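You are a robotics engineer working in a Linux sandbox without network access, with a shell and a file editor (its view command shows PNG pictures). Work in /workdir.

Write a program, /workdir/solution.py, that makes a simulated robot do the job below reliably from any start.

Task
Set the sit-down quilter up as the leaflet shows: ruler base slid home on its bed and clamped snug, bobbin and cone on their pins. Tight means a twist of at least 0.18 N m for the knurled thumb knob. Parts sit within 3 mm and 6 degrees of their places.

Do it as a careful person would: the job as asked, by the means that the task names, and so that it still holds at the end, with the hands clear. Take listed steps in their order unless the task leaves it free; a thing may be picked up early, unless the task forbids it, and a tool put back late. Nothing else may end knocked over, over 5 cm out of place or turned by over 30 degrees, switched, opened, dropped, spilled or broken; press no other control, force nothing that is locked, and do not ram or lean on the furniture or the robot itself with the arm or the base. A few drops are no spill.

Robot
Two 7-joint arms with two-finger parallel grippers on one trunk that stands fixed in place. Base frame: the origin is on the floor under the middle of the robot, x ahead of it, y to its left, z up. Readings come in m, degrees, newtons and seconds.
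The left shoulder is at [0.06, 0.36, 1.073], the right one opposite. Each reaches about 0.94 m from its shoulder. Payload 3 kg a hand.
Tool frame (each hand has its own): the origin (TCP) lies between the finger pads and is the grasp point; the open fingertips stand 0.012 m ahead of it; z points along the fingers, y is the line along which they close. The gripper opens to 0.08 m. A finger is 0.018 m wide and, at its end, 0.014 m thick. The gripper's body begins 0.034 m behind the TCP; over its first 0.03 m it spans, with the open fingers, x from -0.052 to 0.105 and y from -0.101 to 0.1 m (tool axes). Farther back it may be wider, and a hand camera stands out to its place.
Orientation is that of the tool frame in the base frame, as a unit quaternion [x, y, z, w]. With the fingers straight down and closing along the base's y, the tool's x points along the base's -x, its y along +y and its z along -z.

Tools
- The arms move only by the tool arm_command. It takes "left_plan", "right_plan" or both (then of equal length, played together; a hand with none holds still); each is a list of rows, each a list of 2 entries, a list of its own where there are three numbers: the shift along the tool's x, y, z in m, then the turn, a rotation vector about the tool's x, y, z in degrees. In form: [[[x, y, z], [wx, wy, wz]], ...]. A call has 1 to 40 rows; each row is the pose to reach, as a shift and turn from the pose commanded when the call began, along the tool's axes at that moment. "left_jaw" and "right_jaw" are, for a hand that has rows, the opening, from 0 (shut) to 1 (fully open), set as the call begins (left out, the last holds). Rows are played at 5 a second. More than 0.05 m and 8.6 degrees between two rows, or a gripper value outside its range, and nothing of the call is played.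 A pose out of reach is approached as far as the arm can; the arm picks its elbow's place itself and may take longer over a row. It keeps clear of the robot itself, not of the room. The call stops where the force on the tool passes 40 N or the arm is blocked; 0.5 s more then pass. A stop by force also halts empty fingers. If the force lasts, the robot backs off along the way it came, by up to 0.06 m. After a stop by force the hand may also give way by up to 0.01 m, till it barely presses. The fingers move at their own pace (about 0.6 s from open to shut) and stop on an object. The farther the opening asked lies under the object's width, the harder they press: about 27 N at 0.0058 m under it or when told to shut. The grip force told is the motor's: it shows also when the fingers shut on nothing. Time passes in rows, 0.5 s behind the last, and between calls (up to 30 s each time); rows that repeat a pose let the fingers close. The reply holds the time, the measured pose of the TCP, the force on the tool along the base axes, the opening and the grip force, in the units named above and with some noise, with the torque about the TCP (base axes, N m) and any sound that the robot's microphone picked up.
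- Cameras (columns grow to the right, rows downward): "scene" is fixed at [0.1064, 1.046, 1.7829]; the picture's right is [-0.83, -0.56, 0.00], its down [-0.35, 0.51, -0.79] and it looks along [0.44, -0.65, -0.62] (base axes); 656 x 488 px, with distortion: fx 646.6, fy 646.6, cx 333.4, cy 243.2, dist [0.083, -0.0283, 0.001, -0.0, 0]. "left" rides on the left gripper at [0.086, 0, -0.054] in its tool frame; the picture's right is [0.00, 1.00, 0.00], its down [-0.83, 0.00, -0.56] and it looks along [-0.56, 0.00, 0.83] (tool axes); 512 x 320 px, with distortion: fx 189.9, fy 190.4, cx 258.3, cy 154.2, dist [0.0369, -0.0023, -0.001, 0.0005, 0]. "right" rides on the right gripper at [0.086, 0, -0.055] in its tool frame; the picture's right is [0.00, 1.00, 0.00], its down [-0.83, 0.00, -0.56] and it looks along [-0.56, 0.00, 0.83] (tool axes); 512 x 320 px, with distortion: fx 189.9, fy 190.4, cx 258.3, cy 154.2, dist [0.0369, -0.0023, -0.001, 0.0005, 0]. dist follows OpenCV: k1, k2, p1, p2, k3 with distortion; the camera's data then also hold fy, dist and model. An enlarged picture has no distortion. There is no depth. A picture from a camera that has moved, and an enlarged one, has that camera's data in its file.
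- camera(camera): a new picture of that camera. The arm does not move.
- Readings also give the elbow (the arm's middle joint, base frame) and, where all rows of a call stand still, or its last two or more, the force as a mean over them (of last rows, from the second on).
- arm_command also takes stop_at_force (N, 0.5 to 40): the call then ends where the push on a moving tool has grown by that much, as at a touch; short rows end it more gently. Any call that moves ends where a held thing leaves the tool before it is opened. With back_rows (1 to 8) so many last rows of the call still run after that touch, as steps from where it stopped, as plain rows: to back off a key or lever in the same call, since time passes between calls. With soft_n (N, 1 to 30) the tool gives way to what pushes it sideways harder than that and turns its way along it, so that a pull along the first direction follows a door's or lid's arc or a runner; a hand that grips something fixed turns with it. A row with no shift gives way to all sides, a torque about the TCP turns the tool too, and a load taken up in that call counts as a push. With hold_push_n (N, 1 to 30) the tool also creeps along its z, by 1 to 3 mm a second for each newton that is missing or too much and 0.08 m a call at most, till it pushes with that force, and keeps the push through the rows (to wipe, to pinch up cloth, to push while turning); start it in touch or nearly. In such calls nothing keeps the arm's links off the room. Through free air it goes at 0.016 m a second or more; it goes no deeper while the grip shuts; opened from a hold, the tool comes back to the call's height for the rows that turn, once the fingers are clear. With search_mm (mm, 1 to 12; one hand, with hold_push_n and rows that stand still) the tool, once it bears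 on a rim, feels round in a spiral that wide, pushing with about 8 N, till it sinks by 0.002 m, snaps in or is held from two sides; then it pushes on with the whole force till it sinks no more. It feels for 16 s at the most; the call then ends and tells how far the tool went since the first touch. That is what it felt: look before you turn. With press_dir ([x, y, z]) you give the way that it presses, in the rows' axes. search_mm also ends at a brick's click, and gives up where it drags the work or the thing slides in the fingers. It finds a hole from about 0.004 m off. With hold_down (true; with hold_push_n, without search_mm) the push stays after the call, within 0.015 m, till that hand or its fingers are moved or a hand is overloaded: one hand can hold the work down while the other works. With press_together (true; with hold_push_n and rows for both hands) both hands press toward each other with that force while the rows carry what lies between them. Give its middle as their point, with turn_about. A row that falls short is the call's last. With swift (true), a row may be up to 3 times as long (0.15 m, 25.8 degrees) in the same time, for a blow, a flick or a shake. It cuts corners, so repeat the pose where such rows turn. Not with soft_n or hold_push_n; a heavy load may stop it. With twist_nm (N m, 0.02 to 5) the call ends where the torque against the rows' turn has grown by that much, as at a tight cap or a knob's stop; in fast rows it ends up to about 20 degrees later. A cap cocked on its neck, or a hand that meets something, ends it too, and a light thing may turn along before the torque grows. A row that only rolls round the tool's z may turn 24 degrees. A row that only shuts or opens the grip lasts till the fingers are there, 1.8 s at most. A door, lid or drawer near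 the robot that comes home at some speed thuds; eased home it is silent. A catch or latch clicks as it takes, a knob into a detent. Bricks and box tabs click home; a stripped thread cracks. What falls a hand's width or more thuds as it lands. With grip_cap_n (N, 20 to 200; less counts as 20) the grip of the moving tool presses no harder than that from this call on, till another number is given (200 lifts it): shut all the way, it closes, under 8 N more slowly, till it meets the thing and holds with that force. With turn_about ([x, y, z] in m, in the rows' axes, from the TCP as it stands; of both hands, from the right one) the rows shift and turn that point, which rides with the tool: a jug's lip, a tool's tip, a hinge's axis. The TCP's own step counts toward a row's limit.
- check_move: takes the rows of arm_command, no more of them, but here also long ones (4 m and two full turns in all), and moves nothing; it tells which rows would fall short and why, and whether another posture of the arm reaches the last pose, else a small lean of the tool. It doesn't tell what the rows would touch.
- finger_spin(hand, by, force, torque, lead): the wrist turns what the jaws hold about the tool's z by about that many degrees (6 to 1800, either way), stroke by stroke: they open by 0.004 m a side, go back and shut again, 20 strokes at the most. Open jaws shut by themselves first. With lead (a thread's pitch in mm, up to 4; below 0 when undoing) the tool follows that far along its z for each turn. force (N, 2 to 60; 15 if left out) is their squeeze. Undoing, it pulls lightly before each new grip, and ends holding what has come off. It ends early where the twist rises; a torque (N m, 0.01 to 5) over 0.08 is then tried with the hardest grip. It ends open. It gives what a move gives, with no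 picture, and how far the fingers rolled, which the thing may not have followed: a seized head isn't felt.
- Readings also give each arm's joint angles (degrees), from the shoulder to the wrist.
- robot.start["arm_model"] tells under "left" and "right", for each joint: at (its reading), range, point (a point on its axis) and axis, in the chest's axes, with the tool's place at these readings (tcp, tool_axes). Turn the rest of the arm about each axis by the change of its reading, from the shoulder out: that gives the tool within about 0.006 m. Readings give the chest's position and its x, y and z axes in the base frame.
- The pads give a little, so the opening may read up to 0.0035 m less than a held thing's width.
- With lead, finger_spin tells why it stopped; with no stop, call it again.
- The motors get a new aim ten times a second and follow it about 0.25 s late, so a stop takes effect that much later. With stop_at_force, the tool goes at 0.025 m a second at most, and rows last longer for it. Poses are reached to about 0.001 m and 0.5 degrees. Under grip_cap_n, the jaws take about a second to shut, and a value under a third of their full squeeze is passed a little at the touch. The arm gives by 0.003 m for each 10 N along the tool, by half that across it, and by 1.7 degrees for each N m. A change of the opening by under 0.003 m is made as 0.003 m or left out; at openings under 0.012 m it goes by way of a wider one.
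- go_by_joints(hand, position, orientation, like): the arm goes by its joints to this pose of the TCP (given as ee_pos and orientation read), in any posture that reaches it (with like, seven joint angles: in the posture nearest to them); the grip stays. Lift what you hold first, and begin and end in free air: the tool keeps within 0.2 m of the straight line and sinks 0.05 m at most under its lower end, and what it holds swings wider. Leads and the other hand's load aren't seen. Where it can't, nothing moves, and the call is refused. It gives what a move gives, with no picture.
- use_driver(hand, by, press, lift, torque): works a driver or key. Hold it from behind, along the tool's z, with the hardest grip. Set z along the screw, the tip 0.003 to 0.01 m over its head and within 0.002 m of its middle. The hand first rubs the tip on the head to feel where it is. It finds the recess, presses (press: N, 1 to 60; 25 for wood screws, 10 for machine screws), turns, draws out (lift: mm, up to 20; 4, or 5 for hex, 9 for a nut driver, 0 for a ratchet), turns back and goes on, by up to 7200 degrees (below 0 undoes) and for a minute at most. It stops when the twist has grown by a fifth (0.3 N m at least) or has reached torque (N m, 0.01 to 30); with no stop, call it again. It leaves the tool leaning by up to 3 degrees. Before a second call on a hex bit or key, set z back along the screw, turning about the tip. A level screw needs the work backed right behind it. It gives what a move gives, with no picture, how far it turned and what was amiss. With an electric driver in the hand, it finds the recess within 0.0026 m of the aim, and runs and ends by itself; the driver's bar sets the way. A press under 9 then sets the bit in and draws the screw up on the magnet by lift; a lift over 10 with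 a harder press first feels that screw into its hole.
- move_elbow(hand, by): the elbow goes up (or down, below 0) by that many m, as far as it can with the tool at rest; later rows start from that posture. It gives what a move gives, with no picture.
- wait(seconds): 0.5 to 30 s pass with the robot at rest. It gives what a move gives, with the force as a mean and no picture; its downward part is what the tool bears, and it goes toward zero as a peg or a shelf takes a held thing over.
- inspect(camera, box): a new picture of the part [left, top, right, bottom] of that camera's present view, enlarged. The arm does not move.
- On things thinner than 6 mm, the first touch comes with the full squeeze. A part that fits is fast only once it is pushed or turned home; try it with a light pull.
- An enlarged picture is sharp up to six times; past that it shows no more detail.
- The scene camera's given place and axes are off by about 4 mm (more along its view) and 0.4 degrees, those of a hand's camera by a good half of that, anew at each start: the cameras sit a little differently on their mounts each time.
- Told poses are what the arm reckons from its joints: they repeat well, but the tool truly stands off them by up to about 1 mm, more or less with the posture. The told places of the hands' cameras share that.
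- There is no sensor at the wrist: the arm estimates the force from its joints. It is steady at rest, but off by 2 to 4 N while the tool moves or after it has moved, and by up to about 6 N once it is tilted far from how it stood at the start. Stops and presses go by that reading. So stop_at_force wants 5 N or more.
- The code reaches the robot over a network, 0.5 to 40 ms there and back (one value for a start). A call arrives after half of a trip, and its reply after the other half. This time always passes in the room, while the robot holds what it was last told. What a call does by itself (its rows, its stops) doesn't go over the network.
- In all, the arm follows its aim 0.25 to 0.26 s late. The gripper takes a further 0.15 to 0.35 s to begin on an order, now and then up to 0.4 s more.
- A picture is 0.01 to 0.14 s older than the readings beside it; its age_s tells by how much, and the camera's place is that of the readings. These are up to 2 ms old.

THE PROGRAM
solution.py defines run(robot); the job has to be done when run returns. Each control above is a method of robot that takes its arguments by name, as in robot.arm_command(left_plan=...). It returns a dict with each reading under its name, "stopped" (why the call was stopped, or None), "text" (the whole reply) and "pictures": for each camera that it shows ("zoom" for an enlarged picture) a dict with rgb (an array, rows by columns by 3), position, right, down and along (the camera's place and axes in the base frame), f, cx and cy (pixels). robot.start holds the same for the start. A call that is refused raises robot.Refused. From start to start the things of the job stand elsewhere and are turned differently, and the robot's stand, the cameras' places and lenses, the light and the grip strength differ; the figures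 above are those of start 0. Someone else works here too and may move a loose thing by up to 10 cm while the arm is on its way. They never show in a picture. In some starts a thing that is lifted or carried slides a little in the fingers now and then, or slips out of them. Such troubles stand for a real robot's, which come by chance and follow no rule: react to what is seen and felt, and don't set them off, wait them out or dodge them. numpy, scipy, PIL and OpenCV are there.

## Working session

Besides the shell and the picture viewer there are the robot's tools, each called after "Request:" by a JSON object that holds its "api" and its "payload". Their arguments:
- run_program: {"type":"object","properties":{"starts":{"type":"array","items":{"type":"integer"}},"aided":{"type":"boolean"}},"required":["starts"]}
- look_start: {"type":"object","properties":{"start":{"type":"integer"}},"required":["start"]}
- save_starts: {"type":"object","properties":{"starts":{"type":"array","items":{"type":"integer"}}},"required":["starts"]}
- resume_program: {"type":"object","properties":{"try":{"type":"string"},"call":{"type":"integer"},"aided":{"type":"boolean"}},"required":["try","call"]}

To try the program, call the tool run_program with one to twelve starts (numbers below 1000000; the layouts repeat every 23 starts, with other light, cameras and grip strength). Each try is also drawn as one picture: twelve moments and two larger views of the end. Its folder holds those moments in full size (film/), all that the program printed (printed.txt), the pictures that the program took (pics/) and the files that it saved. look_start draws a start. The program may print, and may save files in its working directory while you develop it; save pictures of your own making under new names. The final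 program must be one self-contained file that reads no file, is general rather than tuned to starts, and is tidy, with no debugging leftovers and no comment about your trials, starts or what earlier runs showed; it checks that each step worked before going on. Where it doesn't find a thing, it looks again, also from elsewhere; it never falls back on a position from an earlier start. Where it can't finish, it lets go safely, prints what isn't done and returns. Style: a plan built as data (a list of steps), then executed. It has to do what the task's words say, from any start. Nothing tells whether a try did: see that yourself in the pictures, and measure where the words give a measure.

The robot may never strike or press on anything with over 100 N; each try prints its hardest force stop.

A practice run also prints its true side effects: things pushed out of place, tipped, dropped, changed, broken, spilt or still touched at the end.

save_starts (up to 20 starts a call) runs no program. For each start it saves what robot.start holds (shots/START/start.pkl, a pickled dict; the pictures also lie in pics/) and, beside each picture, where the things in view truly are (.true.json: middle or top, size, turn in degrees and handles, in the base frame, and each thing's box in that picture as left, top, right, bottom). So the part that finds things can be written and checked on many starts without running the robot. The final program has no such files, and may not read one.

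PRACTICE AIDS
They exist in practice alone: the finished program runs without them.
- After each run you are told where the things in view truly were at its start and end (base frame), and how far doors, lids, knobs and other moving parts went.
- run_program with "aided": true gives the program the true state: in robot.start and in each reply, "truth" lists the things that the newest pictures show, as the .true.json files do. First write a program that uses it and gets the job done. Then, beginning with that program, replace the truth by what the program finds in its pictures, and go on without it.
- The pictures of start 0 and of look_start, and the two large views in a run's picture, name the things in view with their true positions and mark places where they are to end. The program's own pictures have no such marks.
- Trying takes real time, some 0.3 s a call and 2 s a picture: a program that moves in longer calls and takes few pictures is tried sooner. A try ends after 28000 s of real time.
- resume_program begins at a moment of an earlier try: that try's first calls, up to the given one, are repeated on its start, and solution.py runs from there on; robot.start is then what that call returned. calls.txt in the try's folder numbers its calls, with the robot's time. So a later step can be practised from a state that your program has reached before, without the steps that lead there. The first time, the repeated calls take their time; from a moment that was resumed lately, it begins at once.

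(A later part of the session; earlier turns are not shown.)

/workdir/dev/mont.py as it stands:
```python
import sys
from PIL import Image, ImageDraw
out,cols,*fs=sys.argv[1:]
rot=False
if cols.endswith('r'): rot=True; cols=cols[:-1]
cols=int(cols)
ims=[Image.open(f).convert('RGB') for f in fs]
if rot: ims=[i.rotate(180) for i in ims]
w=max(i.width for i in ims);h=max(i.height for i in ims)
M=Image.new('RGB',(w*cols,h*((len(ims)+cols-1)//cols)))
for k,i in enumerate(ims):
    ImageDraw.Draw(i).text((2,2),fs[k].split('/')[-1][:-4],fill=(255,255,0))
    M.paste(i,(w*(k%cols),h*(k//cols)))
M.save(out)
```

```bash
cd /workdir/dev; cat j_clamp.py k_job.py
```

```text
# ---------------------------------------------------------------- the clamp

class Fitting:
    """How a part goes on to the stud.

    entry is its pose as it meets the stud's tip, in the base's axes. It is offered at one of the heights
    (mm over the stud's axis) after the other, pushed on to the given depth, and is well on from the depth
    called enough. Where it catches, it is eased so many times, raised by rise and twisted either way.
    """

    def __init__(self, entry, grips, heights, depth, enough, easings, rise, twist):
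        self.entry, self.grips, self.heights, self.depth, self.enough = entry, grips, heights, depth, enough
        self.easings, self.rise, self.twist = easings, rise, twist


THREAD_START, THREAD_END, THREAD_PITCH = 0.018, 0.0254, 0.00125
FITTINGS = {
    JAW: Fitting(aimed((-JAW_THICK, 0.002, 0.025), -X, -Y),
                 [from_above(0.052, 0.002 - JAW_THICK, tilt, (0, y), -90, 10 * abs(y + 0.01) + tilt / 150)
                  for tilt in (-10, -20, -28) for y in (-0.01, 0, -0.02)],
                 heights=(0.4, 1.8, -1, 3, -2.2), depth=0.039, enough=0.032, easings=2, rise=0.0007, twist=0),
    WASHER: Fitting(aimed((0, 0, 0), -X, Z),
                    [from_above(0.0218, 0.0008, tilt, cost=tilt / 150) for tilt in (-10, -20, -28)],
                    heights=(-1, -2, 0, -3, 1), depth=0.0135, enough=0.011, easings=0, rise=0, twist=8),
    KNOB: Fitting(aimed((-KNOB_LENGTH, 0, 0), X, -Z),
                  [Grip(shift(0.004) @ across(0.028, 0.01, tilt, 0).pose, 0.028, cost)
                   for tilt, cost in ((133, 0), (125, 0.1))],
                  heights=(1.2, 0, 2.6, -0.8, -1.9), depth=THREAD_START, enough=0.012,
                  easings=2, rise=0.0007, twist=18)}
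JAW_DEPTH = 0.041
KNOB_ON_STUD = [Outline(KNOB.features[0].solids, None, keep=lambda points: points[:, 2] < KNOB_LENGTH - 0.008),
                Outline([WASHER.features[0].solids[0] + KNOB_LENGTH * Z], yellow, KNOB.blocks)]
SQUARING_GRIP = from_above(0.058, 0.0045 - JAW_THICK, -24, (0, 0.014), -90)
# Once the pads slip on the tight knob, at least this much of their twist (N m) lasts after a stroke has ended.
LASTING_TWIST, FELT_STROKES = 0.11, 6
WRIST_GIVE = 1.7  # degrees for each N m


def stroke(knob, grip, first, last, depth, gain=0.0):
    """Tool poses that turn the knob from one angle to another at a depth on the stud, going deeper by gain."""
    return [knob @ shift(z=depth + k * gain - THREAD_END) @ turn(Z, first + k * (last - first)) @ grip.pose
            for k in np.linspace(0, 1, int(abs(last - first) / 7) + 2)]


class ClampFitter(BaseFitter):
    """Puts jaw, washer and knob on the ruler base's stud and tightens the knob."""

    knob_depth = THREAD_START

    def on_stud(self, part, base, depth):
        return base @ shift(*STUD) @ shift(depth) @ FITTINGS[part].entry

    def stud_goal(self, part):
        fitting, base = FITTINGS[part], self.on_bed(HOME)
        return Goal(self.on_stud(part, base, fitting.depth - 0.004), -(fitting.depth + 0.014) * base[:3, 0],
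                    (BASE.name, "machine"), fitting.twist)

    def sight_rods(self, hand):
        return self.sight(hand, ROD_ENDS, self.poses[BASE], [STUD, GUIDE], BASE.name)

    def push_on(self, hand, pose, base):
        """Pushes the held part on to the stud; where it misses, looks again and tries a little higher and lower."""
        part, start = hand.part, hand.aim
        spin = frame((inv(self.stud_goal(part).pose) @ pose)[:3, :3])
        for height in FITTINGS[part].heights:
            def tool(depth, rise=0.0, twist=0.0):
                seat = self.on_stud(part, moved(base, (height / 1000 + rise) * Z), depth) @ turn(Z, twist) @ spin
                return seat @ inv(hand.seat)

            depth = self.feel_along(hand, tool, FITTINGS[part])
            if depth >= FITTINGS[part].enough:
                hand.go(tool(depth - 0.0005, -0.0008))
                self.release(hand, self.on_stud(part, self.poses[BASE], depth))
                return self.confirm(hand, part, self.on_stud(part, base, depth))
            hand.go(tool(-0.008), start, step=0.003)
            base = self.sight_rods(hand)
            self.check_hold(hand)
        raise Trouble(f"the {part.name} does not go on to the stud")

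    def feel_along(self, hand, tool, fitting):
        """Advances step by step, easing the part where it catches; tells how deep it went freely.

        The loose base tips under a light push, so a catch shows only as a small, steady force.
        """
        def push_at(depth):
            stopped = hand.slide(tool(depth, rise), step=0.001, stop_at_force=8)
            if not hand.holding:
                raise Trouble(f"the {hand.part.name} has left the fingers")
            return np.inf if stopped else -hand.read("mean force") @ self.machine[:3, 0]

        hand.go(tool(-0.008), step=0.008)
        hand.settle(tool(-0.008))
        rise, catches, free_depth = 0.0, 0, 0.0
        unloaded = min(np.median([push_at(depth) for depth in (-0.005, -0.003, -0.001)]), 5)
        for depth in np.linspace(0.0015, fitting.depth, int(fitting.depth / 0.0022) + 2):
            push = push_at(depth) - unloaded
            print("   feel", round(depth * 1000, 1), round(push, 1), np.round(hand.read("mean force"), 1))  # dev
            if push < 3.5:
                free_depth = depth
            elif depth >= fitting.enough + 0.002 or catches == fitting.easings + int(depth / 0.009):
                return free_depth
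            else:
                rise, catches = fitting.rise, catches + 1
                hand.slide(*[tool(depth, rise, k * fitting.twist) for k in (-1, 1, 0)], degrees=5)
        return free_depth

    def reach_for_knob(self):
        """Brings up the hand that turns the knob farthest in one stroke.

        Gives the hand, its grip, that twist, and the pose in which it sees the knob end up.
        """
        base = self.poses[BASE]
        knob = self.on_stud(KNOB, base, THREAD_END)
        hands = sorted(self.hands, key=lambda hand: norm(hand.pose[:3, 3] - knob[:3, 3]))
        for hand, twist, grip in itertools.product(hands, (25, 18, 10), FITTINGS[KNOB].grips):
            goal = Goal(knob, -0.008 * base[:3, 0], (BASE.name,), twist)
            paths = sorted(self.put_paths(KNOB, grip, [goal]), key=lambda option: apart(hand.pose, option[1][1])[1])
            for _, path in paths:
                if hand.posture_for(path[-1:] + path)[0] > 0.15:
                    self.stand_by(hand.other)
                    hand.travel(path[-1:] + path, grip.opening)
                    return hand, grip, twist, moved(path[1] @ inv(grip.pose), self.sight_knob(hand))
        raise Trouble("no hand can turn the knob")

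    def sight_knob(self, hand):
        """Tells how far off its place a hand sees the knob; one that stands well out has that much farther to go."""
        base = self.poses[BASE]
        expected = self.on_stud(KNOB, base, self.knob_depth)
        seen = self.sight(hand, KNOB_ON_STUD, expected, [-0.002 * Z, (-0.016, 0, 0.03)],
                          KNOB.name, WASHER.name, BASE.name, rise=0.0013)
        miss = seen[:3, 3] - expected[:3, 3] - 0.0003 * base[:3, 1]
        behind = max(-miss @ base[:3, 0] - 0.002, 0)
        self.knob_depth -= behind
        return miss + behind * base[:3, 0]

    def turn_knob(self, hand, grip, twist, knob, idle=False):
        """Makes one stroke and goes back; gives the twist against it, as the wrist's torque and its give show it."""
        opening, axis = grip.width + 0.008, knob[:3, 2]
        forth = stroke(knob, grip, -twist, twist, self.knob_depth, 0.0006)
        hand.aim = moved(hand.aim, 0.3 * (hand.pose[:3, 3] - hand.aim[:3, 3]))
        hand.send(forth[:1] * 5 + forth, opening if idle else 0)
        give = hand.pose[:3, :3] @ rotation_to(hand.pose, forth[-1]) @ axis
        felt = (give / WRIST_GIVE - hand.read("wrist_torque") @ axis) / 2
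        gripped = abs(hand.gap - grip.width) < 0.004
        print("   stroke", int(idle), round(self.knob_depth * 1000, 1), round(felt, 2), round(give, 2), hand.read("force"), hand.read("grasp_force"))  # dev
        if gripped:
            self.knob_depth = min(self.knob_depth + THREAD_PITCH * twist / 180, THREAD_END)
        hand.send([hand.aim] * 5 + stroke(knob, grip, twist, -twist, self.knob_depth), opening)
        if not (gripped or idle):
            raise Trouble("the knob is not between the fingers")
        return felt

    def tighten(self):
        """Screws the knob down, then goes on until it holds against the hardest grip."""
        hand, grip, twist, knob = hold = self.reach_for_knob()
        start, felt = hand.aim, []
        hand.go(*stroke(knob, grip, 0, -twist, self.knob_depth), step=0.008, stop_at_force=15)
        while self.knob_depth < THREAD_END:
            self.turn_knob(*hold)
        idle = np.mean([self.turn_knob(*hold, idle=True) for _ in range(FELT_STROKES)])
        tight = False
        while not tight and len(felt) < 3 * FELT_STROKES:
            felt.append(self.turn_knob(*hold) - idle)
            tight = len(felt) >= FELT_STROKES and np.mean(felt[-FELT_STROKES:]) > LASTING_TWIST
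        print("  TWIST", np.round(felt, 2), round(np.mean(felt[-FELT_STROKES:]), 2), round(idle, 2))  # dev
        hand.go(knob @ grip.pose, start, step=0.012)
        if not tight:
            raise Trouble("the knob does not come tight")
        self.confirm(hand, KNOB, knob)
        for part, depth in ((JAW, JAW_DEPTH), (WASHER, THREAD_END + WASHER_THICK), (KNOB, THREAD_END)):
            self.note(part, self.on_stud(part, self.poses[BASE], depth))

    def jaw_lean(self):
        """Looks at the clamp from the front and tells by how many degrees the jaw leans."""
        upright = self.on_stud(JAW, self.poses[BASE], JAW_DEPTH)
        point = JAW.centre(upright)
        eyes = [point + self.machine[:3, :3] @ (-0.17, y, z) for z in (0.02, 0.05, 0.08) for y in (0, 0.05, -0.05)]
        hiders = [block.at(self.poses[part]) for part in (BASE, KNOB) for block in part.blocks[:2]]
        for hand in sorted(self.hands, key=lambda hand: norm(hand.pose[:3, 3] - point)):
            self.stand_by(hand.other)
            if self.face(hand, point, eyes):
                view, seen = hand.look(point, 0.055), upright
                for _ in range(2):
                    seen, share = fit(JAW.features, seen, [view], level(0.004, 0.003, 3, 8), 0.005, hiders)
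                print("  jaw", round(share, 2), (seen[:3, 3] - upright[:3, 3]) * 1000, rotation_to(upright, seen))  # dev
                if share > 0.5:
                    return rotation_to(upright, seen)[2]
        raise Trouble("the clamp jaw is not seen on its rods")

    def roll_jaw(self, lean):
        """Takes the leaning jaw by its edges and rolls it upright about the stud."""
        upright, hole = self.on_stud(JAW, self.poses[BASE], JAW_DEPTH), shift(*JAW_HOLES[0][:2])
        leaning, rolled = (upright @ hole @ turn(Z, angle) @ inv(hole) for angle in (lean, -0.15 * lean))
        at, end = leaning @ SQUARING_GRIP.pose, rolled @ SQUARING_GRIP.pose
        path = [at @ shift(z=-0.05), at, end]
        hand = max(self.hands, key=lambda hand: hand.posture_for(path)[0] - norm(hand.pose[:3, 3] - at[:3, 3]))
        self.stand_by(hand.other)
        hand.travel(path, SQUARING_GRIP.opening)
        seen = self.sight(hand, JAW.features, leaning, [(-0.026, 0, 0.001), (0.026, 0, 0.001)], JAW.name)
        miss = seen[:3, 3] - leaning[:3, 3]
        if not hand.slide(moved(at, miss), step=0.008, stop_at_force=8):
            hand.fingers(0)
            hand.slide(moved(end, miss), degrees=1, rest=4)
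            hand.fingers(SQUARING_GRIP.opening)
        hand.go(hand.aim @ shift(z=-0.05), step=0.012)

    def square_jaw(self):
        """Where the turning knob has rolled the jaw on its rods, sets it straight and makes sure of the knob again."""
        lean = self.jaw_lean()
        for tolerance in (2.5, 3.5):
            if abs(lean) > tolerance:
                self.roll_jaw(lean)
                self.tighten()
                lean = self.jaw_lean()
        if abs(lean) > 6:
            raise Trouble("the clamp jaw leans")


# ---------------------------------------------------------------- the job

# For each pin: the seat under it, its length and its outlines.
PIN_OF = {BOBBIN: (BOBBIN_SEAT, BOBBIN_PIN_LENGTH, BOBBIN_PIN), CONE: (CONE_SEAT, CONE_PIN_LENGTH, CONE_PIN)}
# Where parts may wait (the machine's frame), and how they are set down there.
BESIDE_MACHINE = grid((-0.2, -0.02, 0.02), (-0.55, -0.45, 0.02), (0, 0, 1))
BEFORE_MACHINE = grid((-0.22, -0.12, 0.02), (-0.2, 0.02, 0.02), (0, 0, 1))
BEYOND_BED = grid((-0.17, -0.11, 0.03), (0.16, 0.33, 0.04), (0, 0, 1))
PARKED = {CONE: UPRIGHT, BOBBIN: UPRIGHT, WASHER: UPRIGHT,
          KNOB: [turn(Z, yaw) @ KNOB_LYING for yaw in (0, -35, 35, -70, 70)],
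          JAW: [on_plane(0, 0, JAW_THICK, yaw) for yaw in (-90, -130, -50, 90)]}
# A jaw that lies face down is stood up, if need be after it has been turned round on the table.
STOOD_UP = [turn(Z, yaw) @ JAW_STANDING for yaw in (0, -30, 180, -150, -60, -120)]
TURNED_ROUND = [on_plane(0, 0, JAW_THICK, yaw) @ JAW_FLIP for yaw in range(0, 360, 45)]
WORK_SPACE = Block((-0.4, -0.3, 0.04), (0.15, 0.45, 0.3))


class Job(ClampFitter):
    """The steps of the leaflet, and the moving of parts that stand in their way."""

    def use(self, part):
        """The grips and the goal with which a part is fitted."""
        if part in FITTINGS:
            return FITTINGS[part].grips, [self.stud_goal(part)]
        seat, length, _ = PIN_OF[part]
        return CARRY_GRIPS[part], [Goal(self.machine @ shift(*seat), (length + 0.015) * Z, ("pins",))]

    def cost_from(self, part, pose, grips, goals):
        """What it would take to bring a part from a pose to one of the goals once the base is on."""
        poses, things = dict(self.poses), dict(self.room.things)
        self.note(BASE, self.on_bed(HOME))
        self.note(part, pose)
        move = self.plan(part, grips, goals)
        self.poses, self.room.things = poses, things
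        return move.cost if move else np.inf

    def fitting_cost(self, part, pose):
        """What it takes to fit a part from a pose; infinite if it would be in the base's way there."""
        if self.poses[BASE][2, 2] < 0 and WORK_SPACE.distance(apply(self.on_machine(pose), part.corners)).min() < 0:
            return np.inf
        return self.cost_from(part, pose, *self.use(part))

    def free_spots(self, part):
        """The part's own spot and others on the table, well apart from each other, the clearest and nearest first."""
        pose = self.poses[part]
        points = apply(self.machine, np.vstack([BESIDE_MACHINE, BEFORE_MACHINE, BEYOND_BED]))
        if self.poses[BASE][2, 2] < 0:
            points = points[:-len(BEYOND_BED)]
        room = self.room.clearance(points[:, None] + 0.01 * Z, part.radius, (part.name, "table"))
        costs = 8 * np.maximum(0.06 - room, 0) + 0.5 * norm(points - pose[:3, 3], axis=1)
        stays = norm(lean_of(part, pose)) < 1 and part.centre(pose)[0] > self.room.table_front + 0.05
        spots = [vec(*part.centre(pose)[:2], underside(part, pose))] if stays and len(PARKED[part]) > 1 else []
        for index in np.argsort(costs):
            if room[index] > 0.015 and all(norm(points[index] - spot) > 0.05 for spot in spots):
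                spots.append(points[index])
        return spots[:10]

    def goals_at(self, part, spot, rests, cost):
        """Goals for a part at a spot, in those of the rests for which there is room and a way on."""
        poses = [frame(self.machine[:3, :3], spot) @ rest for rest in rests]
        goals = [Goal(pose, cost=cost(part, pose)) for pose in poses
                 if self.room.clearance(apply(pose, part.corners), 0, (part.name,), spot[2] + 0.001) > 0.004]
        return [goal for goal in goals if goal.cost < np.inf]

    def parking_goals(self, part):
        """Poses at the spot from where a part, first moved there, is fitted most easily."""
        face_down = part is JAW and self.poses[JAW][2, 2] < -0.5
        grips, choices = CARRY_GRIPS[part], []
        for spot in self.free_spots(part):
            goals = self.goals_at(part, spot, STOOD_UP if face_down else PARKED[part], self.fitting_cost)
            move = goals and self.plan(part, grips, goals)
            if face_down and goals and not move:
                standing_up = functools.partial(self.cost_from, grips=grips, goals=goals)
                goals = self.goals_at(part, spot, TURNED_ROUND, standing_up)
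                move = goals and self.plan(part, grips, goals)
            if move:
                choices.append((move.cost, goals))
                print("park", part.name, np.round(apply(inv(self.machine), spot), 2), round(move.cost, 2))  # dev
            if len(choices) == 3 or move and move.cost < 2:
                break
        return min(choices, key=by_score, default=(0, []))[1]

    def make_handy(self, part):
        """Moves a part, if need be, to a spot from where it can be fitted; tells whether it lies at one."""
        self.locate(part)
        for _ in range(9):
            if self.fitting_cost(part, self.poses[part]) < np.inf:
                return True
            parked = self.within_grasp(part) and self.relocate(part, CARRY_GRIPS[part], self.parking_goals(part))
            if not parked and not self.shove(part):
                break
        self.find(part)
        return False

    def clear_the_way(self):
        """Moves the tall parts out of the work space, and others from where the base would shut them in."""
        awkward = [part for part in (CONE, KNOB, BOBBIN, JAW, WASHER) if not self.make_handy(part)]
        for part in awkward:
            if not self.make_handy(part) and part in (CONE, KNOB):
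                raise Trouble(f"the {part.name} cannot be moved out of the way")

    def mount(self, part):
        """Looks at the stud or pin with the empty hand, then brings the part and puts it on."""
        if self.fell_into_place(part):
            return
        self.locate(part)
        for _ in range(4):
            move = self.plan(part, *self.use(part)) or self.make_handy(part) and self.plan(part, *self.use(part))
            if not move:
                raise Trouble(f"no hand can bring the {part.name} to its place")
            hand, pose = move.hand, move.put[1] @ inv(move.grip.pose)
            self.stand_by(hand.other)
            hand.travel(move.put, move.grip.opening, move.postures[-1])
            holder = self.sight_rods(hand) if part in FITTINGS else self.sight_pin(hand, part)
            if self.bring(part, move):
                return (self.push_on if part in FITTINGS else self.lower_on)(hand, pose, holder)
        raise Trouble(f"the {part.name} could not be gripped")

    def fell_into_place(self, part):
        """Whether a part that went missing at its pin or at the stud sits on it."""
        place = self.use(part)[1][0].pose
        if part.name in self.room.things or norm((part.centre(self.poses[part]) - part.centre(place))[:2]) > 0.05:
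            return False
        if not self.seen_at(min(self.hands, key=lambda hand: norm(hand.pose[:3, 3] - place[:3, 3])), part, place):
            return False
        self.note(part, place)
        return True

    def sight_pin(self, hand, part):
        seat, length, outlines = PIN_OF[part]
        return self.sight(hand, outlines, self.machine, [seat, seat + length * Z], "pins")

    def lower_on(self, hand, pose, machine):
        """Lowers the held part over its pin; where it lands on the pin's tip, feels for the bore."""
        part, start = hand.part, hand.aim
        seat, length, _ = PIN_OF[part]
        for _ in range(3):
            place = frame(pose[:3, :3], apply(machine, seat))
            goal = place @ inv(hand.seat)
            hand.go(moved(goal, (length + 0.004) * Z), step=0.008)
            hand.settle(hand.aim)
            hand.slide(moved(goal, -0.0006 * Z), step=0.002, stop_at_force=8)
            if hand.holding and hand.pose[2, 3] > goal[2, 3] + 0.004:
                hand.send([hand.aim] * 10, hold_push_n=8, search_mm=5, press_dir=(-hand.aim[2, :3]).tolist())
            print("   lowered", (hand.load[:3, 3] - place[:3, 3]) * 1000)  # dev
            if not hand.holding or hand.pose[2, 3] < goal[2, 3] + 0.004:
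                self.release(hand, pose)
                return self.confirm(hand, part, place)
            hand.go(moved(hand.aim, (start[2, 3] - hand.aim[2, 3]) * Z), start, step=0.008)
            machine = self.sight_pin(hand, part)
            self.check_hold(hand)
        raise Trouble(f"the {part.name} does not go on to its pin")

    def stand_clear(self):
        for hand in self.hands:
            self.stand_by(hand)


PLAN = [
    ("find the machine and its parts", Job.take_stock),
    ("clear the way", Job.clear_the_way),
    ("put the ruler base on the bed", Job.put_base_on),
    ("slide the ruler base home", Job.push_home),
    ("put the clamp jaw on its rods", Job.mount, JAW),
    ("put the washer on the stud", Job.mount, WASHER),
    ("put the knob on the stud", Job.mount, KNOB),
    ("tighten the knob", Job.tighten),
    ("set the clamp jaw straight", Job.square_jaw),
    ("see that the ruler base is still home", Job.keep_home),
    ("put the bobbin on its pin", Job.mount, BOBBIN),
    ("put the cone on its pin", Job.mount, CONE),
    ("take the hands clear", Job.stand_clear),
]
TRIES = 6


def attempt(job, action, *arguments):
    """Carries out an action; gives what went wrong, or None."""
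    try:
        action(job, *arguments)
    except Trouble as trouble:
        print("TROUBLE", trouble)  # dev
        print(f"  Setback: {trouble}.")
        return trouble
    return None


def run(robot):
    job, trouble = Job(robot), None
    for number, (name, *step) in enumerate(PLAN):
        print("STEP", name); save(job, f"step{number}")  # dev
        print(f"Step {number + 1}: {name}.")
        for _ in range(TRIES):
            trouble = trouble and attempt(job, Job.recover) or attempt(job, *step)
            if not trouble:
                break
        else:
            attempt(job, Job.recover)
            attempt(job, Job.stand_clear)
            print(f"Stopped: {trouble}. Not done: {'; '.join(name for name, *_ in PLAN[number:])}.")
            return
    print("The quilter is set up.")
```

```bash
cd /workdir/runs/067_start118/pics; python3 /workdir/dev/mont.py /workdir/pics/a.png 3 057_zoom.png 059_zoom.png 068_zoom.png 069_zoom.png 081_zoom.png 086_zoom.png 097_zoom.png 100_zoom.png 105_zoom.png; cat 105_zoom.json; cat 100_zoom.json; cat 059_zoom.json; cd ../../067_start117/pics;  ls *.png | tail -120 | tr '\n' ' '
```

```text
{"position": [0.6801, -0.0252, 0.9108], "right": [0.6642, -0.7475, 0.0015], "down": [-0.6184, -0.5485, 0.5628], "along": [-0.4199, -0.3748, -0.8266], "f": 417.0, "cx": 257.9, "cy": 128.9, "age_s": 0.043}{"position": [0.6801, -0.0249, 0.9271], "right": [0.6644, -0.7473, 0.0016], "down": [-0.6181, -0.5484, 0.5632], "along": [-0.4201, -0.3752, -0.8264], "f": 460.3, "cx": 258.0, "cy": 180.5, "age_s": 0.041}{"position": [0.5328, -0.1031, 0.9262], "right": [-0.262, 0.9651, -0.0035], "down": [0.7982, 0.2189, 0.5612], "along": [0.5424, 0.1443, -0.8277], "f": 460.3, "cx": 255.6, "cy": 180.5, "age_s": 0.027}495_zoom.png 496_zoom.png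 497_zoom.png 498_zoom.png 499_zoom.png 500_zoom.png 501_zoom.png 502_zoom.png 503_zoom.png 511_zoom.png 512_zoom.png 513_zoom.png 514_zoom.png 515_zoom.png 516_zoom.png 517_zoom.png 518_zoom.png 519_zoom.png 528_zoom.png 533_zoom.png 538_zoom.png 539_zoom.png 540_zoom.png 541_zoom.png 542_zoom.png 543_zoom.png 544_zoom.png 545_zoom.png 546_zoom.png 553_zoom.png 554_zoom.png 555_zoom.png 556_zoom.png 557_zoom.png 558_zoom.png 559_zoom.png 560_zoom.png 561_zoom.png 570_zoom.png 575_zoom.png 580_zoom.png 581_zoom.png 582_zoom.png 583_zoom.png 584_zoom.png 585_zoom.png 586_zoom.png 587_zoom.png 588_zoom.png 595_zoom.png 596_zoom.png 597_zoom.png 598_zoom.png 599_zoom.png 600_zoom.png 601_zoom.png 602_zoom.png 603_zoom.png 613_zoom.png 618_zoom.png 623_zoom.png 624_zoom.png 625_zoom.png 626_zoom.png 627_zoom.png 628_zoom.png 629_zoom.png 630_zoom.png 631_zoom.png 638_zoom.png 639_zoom.png 640_zoom.png 641_zoom.png 642_zoom.png 643_zoom.png 644_zoom.png 645_zoom.png 646_zoom.png 655_zoom.png 660_zoom.png 665_zoom.png 666_zoom.png 667_zoom.png 668_zoom.png 669_zoom.png 670_zoom.png 671_zoom.png 672_zoom.png 673_zoom.png 680_zoom.png 681_zoom.png 682_zoom.png 683_zoom.png 684_zoom.png 685_zoom.png 686_zoom.png 687_zoom.png 688_zoom.png 698_zoom.png 703_zoom.png 708_zoom.png 709_zoom.png 710_zoom.png 711_zoom.png 712_zoom.png 713_zoom.png 714_zoom.png 715_zoom.png 716_zoom.png 723_zoom.png 724_zoom.png 725_zoom.png 726_zoom.png 727_zoom.png 728_zoom.png 729_zoom.png 730_zoom.png 731_zoom.png 741_zoom.png 746_zoom.png 
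```

View /workdir/pics/a.png

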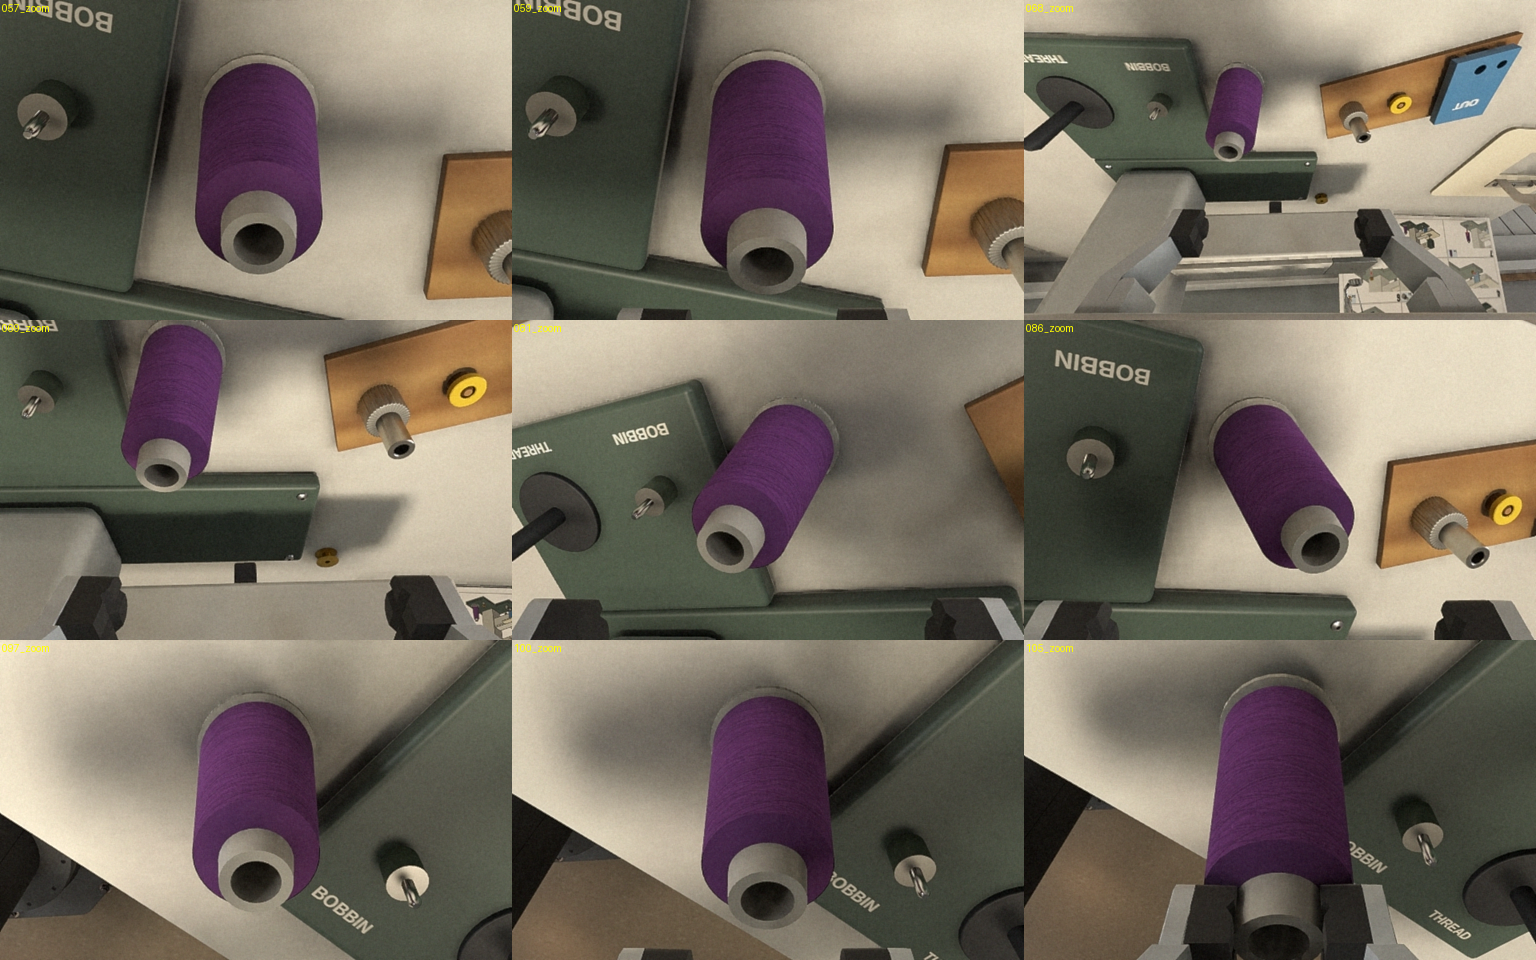

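```bash
cd /workdir/runs/067_start117/pics; python3 /workdir/dev/mont.py /workdir/pics/a.png 2 723_zoom.png 726_zoom.png 741_zoom.png 746_zoom.png; cd /workdir/dev; cat t71.py; cat t76.py; ls -d ../runs/06[0-9]_* | tr '\n' ' '
```

```text
exec(open('g.py').read())
import cProfile,pstats,time
L,at=revive('052/step10') if 0 else (None,None)
def load(run,step):
    d='/workdir/runs/'+run; L=D.readlog(d)
    n=int([l for l in open(d+'/trace.txt') if l.startswith('SAVED step%d '%step)][0].split()[-1])
    return restore(types.SimpleNamespace(start=state_at(L,n)),Job,run+'/step%d'%step)
def VJ(J,L,i):
    h=J.left if L[i][1]['camera']=='left' else J.right; p=L[i][2]['pictures']['zoom']
    tool=moved(camera_pose(p)@inv(NOMINAL_MOUNT),-h.bias); h.readings.update(L[i][2])
    return View(p,tool@h.mount,[b.at(tool) for b in h.finger_blocks()])
"""random drop scenarios, offline: t76.py PART N SEED [under]"""
import sys; args=sys.argv[1:]; src=open('sim.py').read(); exec(src[:src.index("if __name__")])
part=globals()[args[0]]; N=int(args[1]); rng=np.random.default_rng(int(args[2])); under=len(args)>3
ORDER=[JAW,WASHER,KNOB,BOBBIN,CONE]
def scenario(key):
    R,J=make(key); M=J.machine
    J.note(CONE,M@shift(-0.14,-0.49)); J.note(BOBBIN,M@shift(-0.06,-0.5)); J.note(KNOB,M@shift(-0.2,-0.16)@KNOB_LYING)
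    B=J.on_bed(HOME); J.note(BASE,B)
    for p,d in zip(ORDER[:ORDER.index(part)],(JAW_DEPTH,THREAD_END+WASHER_THICK,THREAD_END,None)):
        J.note(p,J.on_stud(p,B,d) if d else M@shift(*BOBBIN_SEAT))
    J.forget(part)
    while True:
        if under: x,y=rng.uniform(-0.11,-0.03),rng.uniform(-0.16,0.0)
        else: x,y=rng.uniform(-0.25,-0.06),(rng.uniform(-0.55,-0.15) if part is CONE else rng.uniform(-0.5,0.1))
        spot=apply(M,(x,y,0)); h=max(J.room.supports(spot,NAMES,-0.002),default=TABLE); k=rng.integers(len(part.stances)); st=part.stances[k]
        P=shift(*spot[:2],h)@st[rng.integers(len(st))]
        if part.twins and rng.random()<.5: P=P@part.twins[rng.integers(len(part.twins))]
        if J.room.clearance(apply(P,part.corners),0,(),h+0.001)>0.001: break
    J.note(part,P); return R,J,'%s M(%.2f,%.2f) at (%d,%d,%d) stance %d yaw %d'%(key,*M[:2,3],x*1000,y*1000,(h-TABLE)*1000,k,np.degrees(np.arctan2(P[1,2],P[0,2])))
for i in range(N):
    R,J,txt=scenario(str(rng.choice([0,1,2,5,8,9,10]))); t=time.time(); out=io.StringIO(); res='ok'; R.step=0
    with contextlib.redirect_stdout(out):
        try: J.mount(part)
        except Trouble as e: res=f'FAIL {e}'
        except Exception: res=traceback.format_exc()
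    print(part.name,txt,res,'%ds'%(time.time()-t),'drags',out.getvalue().count('drag '),' '.join(R.picks),R.worst[:2] or '',flush=True)
../runs/060_start26 ../runs/060_start49 ../runs/060_start72 ../runs/060_start95 ../runs/061_start12 ../runs/061_start13 ../runs/061_start14 ../runs/061_start15 ../runs/061_start16 ../runs/061_start17 ../runs/062_start18 ../runs/062_start19 ../runs/062_start20 ../runs/062_start21 ../runs/062_start22 ../runs/062_start35 ../runs/062_start40 ../runs/063_start25 ../runs/063_start27 ../runs/063_start29 ../runs/063_start34 ../runs/063_start37 ../runs/063_start40 ../runs/063_start42 ../runs/063_start43 ../runs/064_start27 ../runs/065_start42 ../runs/066_start100 ../runs/066_start101 ../runs/066_start102 ../runs/066_start103 ../runs/066_start104 ../runs/066_start105 ../runs/066_start106 ../runs/066_start107 ../runs/066_start108 ../runs/066_start109 ../runs/067_start110 ../runs/067_start111 ../runs/067_start112 ../runs/067_start113 ../runs/067_start114 ../runs/067_start115 ../runs/067_start116 ../runs/067_start117 ../runs/067_start118 ../runs/067_start119 
```

View /workdir/pics/a.png

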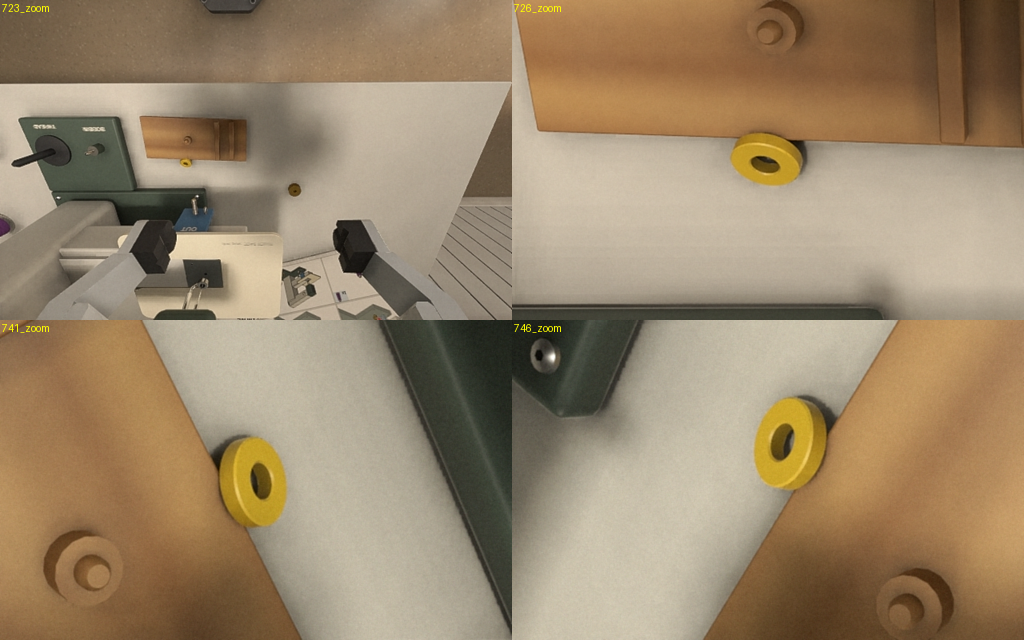

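```bash
cd /workdir/dev; cat sim.py; cat g.py | head -40; grep -E "^STEP|TROUBLE|SAVED" ../runs/063_start25/trace.txt | head -40
```

```text
"""offline kinematic dry run: python3 sim.py 0 1 r5 ..."""
exec(open('/workdir/dev/g.py').read())
import time,io,contextlib,traceback
SURVEY=pickle.load(open('/workdir/dev/survey.pkl','rb'))
class Fake:
    class Refused(Exception): pass
    def __init__(s,start): s.start=start; s.r=dict(start); s.n=0; s.grasping=True; s.width={}; s.cmd={}; s.worst=[]; s.hops=0; s.hs=[]
    def put(s,h,q,gap=None):
        P=s.J.__dict__[h].kin.tool(q)[0]
        s.r.update({h+'_ee_pos':P[:3,3],h+'_orientation':Rotation.from_matrix(P[:3,:3]).as_quat(),h+'_joint angles':q,h+'_mean force':[0,0,0]})
    def arm_command(s,**k):
        s.n+=1; h='left' if 'left_plan' in k else 'right'; H=s.J.__dict__[h]; A=H.aim
        poses=[A@shift(*r[0])@turn(r[1],1) for r in k[h+'_plan']]
        q=H.kin.follow(H.joints,poses+poses[-1:])[0]
        if H.kin.margin(q).min()<0: s.worst.append(('LIMIT',s.step,round(H.kin.margin(q).min(),1)))
        s.put(h,q[-1])
        if h+'_jaw' in k: s.r[h+'_finger_gap']=k[h+'_jaw']*0.08 or s.width.get(h,0)*(k.get('stop_at_force') is None and len(poses)==6 and s.grasping)
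        return dict(s.r,stopped='twist' if 'twist_nm' in k else None)
    def go_by_joints(s,hand,like,**k):
        s.n+=1; H=s.J.__dict__[hand]; q=np.linspace(H.joints,like,12); s.hops+=1
        if H.part:
            T=H.kin.tool(q); s.hs[-1].append(placed(T@H.seat,H.part.corners)[...,2].min(1).mean()-TABLE)
        room=H.transit_room(q) if not H.part else np.minimum(np.minimum(H.arm_room(q),H.room.hand_room(T,H.gap)),H.room.clearance(placed(T@H.seat,H.part.corners),0))
        if room.min()<0.005: s.worst.append(('NEAR',s.step,H.part and H.part.name,round(room.min()*1000)))
        s.put(hand,np.array(like)); return dict(s.r,stopped=None)
class Dry(Job):
    def close_in(s,hand,part,grip,lead): return True
    def check_hold(s,hand): pass
    def confirm(s,*a): pass
    def look_again(s,hand,part): s.note(part,s.poses[part])
    def find(s,part): s.note(part,s.poses[part])
    def grasp(s,hand,part,grip): hand.robot.width[hand.side]=grip.width; hand.robot.hs.append([]); hand.robot.picks.append(part.name[-4:]+hand.side[0].upper()); return Job.grasp(s,hand,part,grip)
    def search(s,part,*a): s.note(part,s.poses[part]); return True
    def jaw_lean(s): return 0
    def seen_at(s,*a): return True
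    def turn_knob(s,hand,grip,twist,knob,idle=False): s.knob_depth=THREAD_END; return 0.0 if idle else 0.2
Hand.look=lambda *a: types.SimpleNamespace(hiders=[])
def fit(f,pose,*a,**k): return pose,1.0
pinpoint=fit
def layout(key):
    rnd=key.startswith('r'); rng=np.random.default_rng(int(key.lstrip('r'))); s=int(key.lstrip('r'))%12
    S=SURVEY[s]; T=S['T']; M=on_plane(*S['M'][:2,3],TABLE,yaw_of(S['M']))
    c=lambda k:np.array(T[k]['centre']); jy=T['jaw']['yaw']
    P={BASE:shift(*c('base')[:2],TABLE)@turn(Z,T['base']['yaw']-90)@BASE.stances[0][0],JAW:on_plane(*c('jaw')[:2],TABLE+0.026,jy),WASHER:shift(*c('washer')[:2],TABLE+0.016),
       KNOB:shift(*c('knob')[:2],TABLE+0.008),BOBBIN:shift(*c('bobbin')[:2],TABLE),CONE:shift(*c('cone')[:2],TABLE),BOARD:on_plane(*c('jaw')[:2],TABLE,jy)}
    if rnd:
        M2=on_plane(rng.choice([.78,.78,.83,.88]),rng.choice([0,.056,.107,.157,.208,.26,.309]),TABLE)
        P={k:M2@inv(M)@v for k,v in P.items()}; M=M2
    return s,M,P,(rng if rnd else None)
def make(key):
    s,M,P,rng=layout(key)
    R=Fake(pickle.load(open(f'/workdir/shots/{s}/start.pkl','rb'))); J=Dry(R); R.J=J; R.picks=[]
    J.place_machine(M); J.table_front=TABLE_FRONT; J.room.table_front=M[0,3]+TABLE_FRONT
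    J.room.things['leaflet']=[LEAFLET.at(M@SURVEY[s]['leaflet'])]
    for p in (CONE,BOBBIN) if rng else (): del P[p]
    for p,v in P.items(): J.note(p,v)
    B=P[BOARD]
    J.note(BOARD,B); J.room.things['risers']=[b.at(B) for b in RISERS]
    for p in (CONE,BOBBIN) if rng else ():
        while True:
            x=apply(M,(rng.uniform(-.235,.1),rng.uniform(-.56,.1 if p is BOBBIN else -.13),0))
            if J.room.clearance(x[None,None]+np.array([0.01,0.1 if p is BOBBIN else 0.25,0.1])[:,None]*Z,0,('table',))[0]>p.radius+0.015: break
        J.note(p,shift(*x))
    for h in J.hands: R.put(h.side,h.joints)
    return R,J
if __name__=='__main__':
  for key in sys.argv[1:]:
    R,J=make(key); t=time.time(); out=io.StringIO(); res='ok'
    where='M(%.2f,%.2f) '%tuple(J.machine[:2,3])+' '.join('%s(%d,%d)'%(p.name[:3],*J.on_machine(J.poses[p])[:2,3]*1000) for p in (BOBBIN,CONE))
    with contextlib.redirect_stdout(out):
        for n,(name,*step) in enumerate(PLAN):
            if n==0: continue
            R.step=n; print('STEP',name)
            try: step[0](J,*step[1:])
            except Trouble as e: res=f'FAIL {n} {e}'; break
            except Exception: res=traceback.format_exc(); break
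    open(f'/tmp/sim_{key}.txt','w').write(out.getvalue())
    print(key,where,res,'%ds'%(time.time()-t),'calls',R.n,' '.join('%s:%dx%d'%(p.strip(),len(h),1000*np.mean(h or [0])) for p,h in zip(R.picks,R.hs)),R.worst[:4] or '',flush=True)
import os,sys,glob,json
exec(''.join(open(f).read() for f in sorted(glob.glob('/workdir/dev/[a-z]_*.py'))))
import devlib as D, lib0
from scipy.optimize import least_squares
G=globals()
DM=shift(0.00063,-0.00029,0.00205)@turn(vec(0.16,0.322,-0.048),1)
def V4(run,i,dm=DM):
    f=glob.glob('/workdir/runs/%03d_start0/pics/%03d_*.png'%(run,i))[0][:-4]
    p=lib0.load(f); return View(p,camera_pose(p)@dm)
def VL(L,i,dm=DM):
    p=L[i][2]['pictures']['zoom']; return View(p,camera_pose(p)@dm)
def tri(obs):
    M=np.zeros((3,3)); b=np.zeros(3)
    for v,u in obs:
        d=unit(v.rays(u)); Q=np.eye(3)-np.outer(d,d); M+=Q; b+=Q@v.eye
    return np.linalg.solve(M,b)
def wire(view,solids,pose,im=None,k=1,col=(255,0,0)):
    im=cv2.resize(view.rgb.astype(np.uint8),None,fx=k,fy=k,interpolation=cv2.INTER_CUBIC) if im is None else im
    for s in solids:
        u=np.clip((view.project(apply(pose,s))+.5)*k-.5,-3000,3000)
        for ring in u: cv2.polylines(im,[np.round(ring*8).astype(np.int32)],True,col,1,cv2.LINE_AA,3)
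        if len(s[0])<=8:
            for a,b in zip(*u): cv2.line(im,tuple(np.round(a*8).astype(int)),tuple(np.round(b*8).astype(int)),col,1,cv2.LINE_AA,3)
    return im
from scipy.spatial import cKDTree
def bundle(make,p0,views,reaches=(8,5,3,2.5,2.5),fixed=(),sig=3):
    names=[k for k in p0 if k not in fixed]; p=dict(p0)
    for reach in reaches:
        obs=[]
        F,pose=make(p)
        for vi,v in enumerate(views):
            for fi,f in enumerate(F):
                pts,n=visible_edges(f,pose,v,4,())
                if len(pts)<3: continue
                u=v.project(apply(pose,pts)); e,c=find_edges(v,f.tint,u,n,reach); obs.append((vi,fi,u,n,e,c))
        def off(q):
            F,pose=make(q); out=[]
            for vi,fi,u,n,e,c in obs:
                pts,m=F[fi].edges(pose,views[vi],1); w=views[vi].project(apply(pose,pts))
                j=cKDTree(np.c_[w,m*10]).query(np.c_[u,n*10])[1]; out.append(np.sum((w[j]-u)*m[j],1))
STEP find the machine and its parts
SAVED step0 at call 0
STEP clear the way
SAVED step1 at call 12
TROUBLE the right arm was stopped on its way (forced drop)
TROUBLE the knob is not to be seen
TROUBLE the knob is not to be seen
TROUBLE the knob is not to be seen
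TROUBLE the knob is not to be seen
TROUBLE the knob is not to be seen
```

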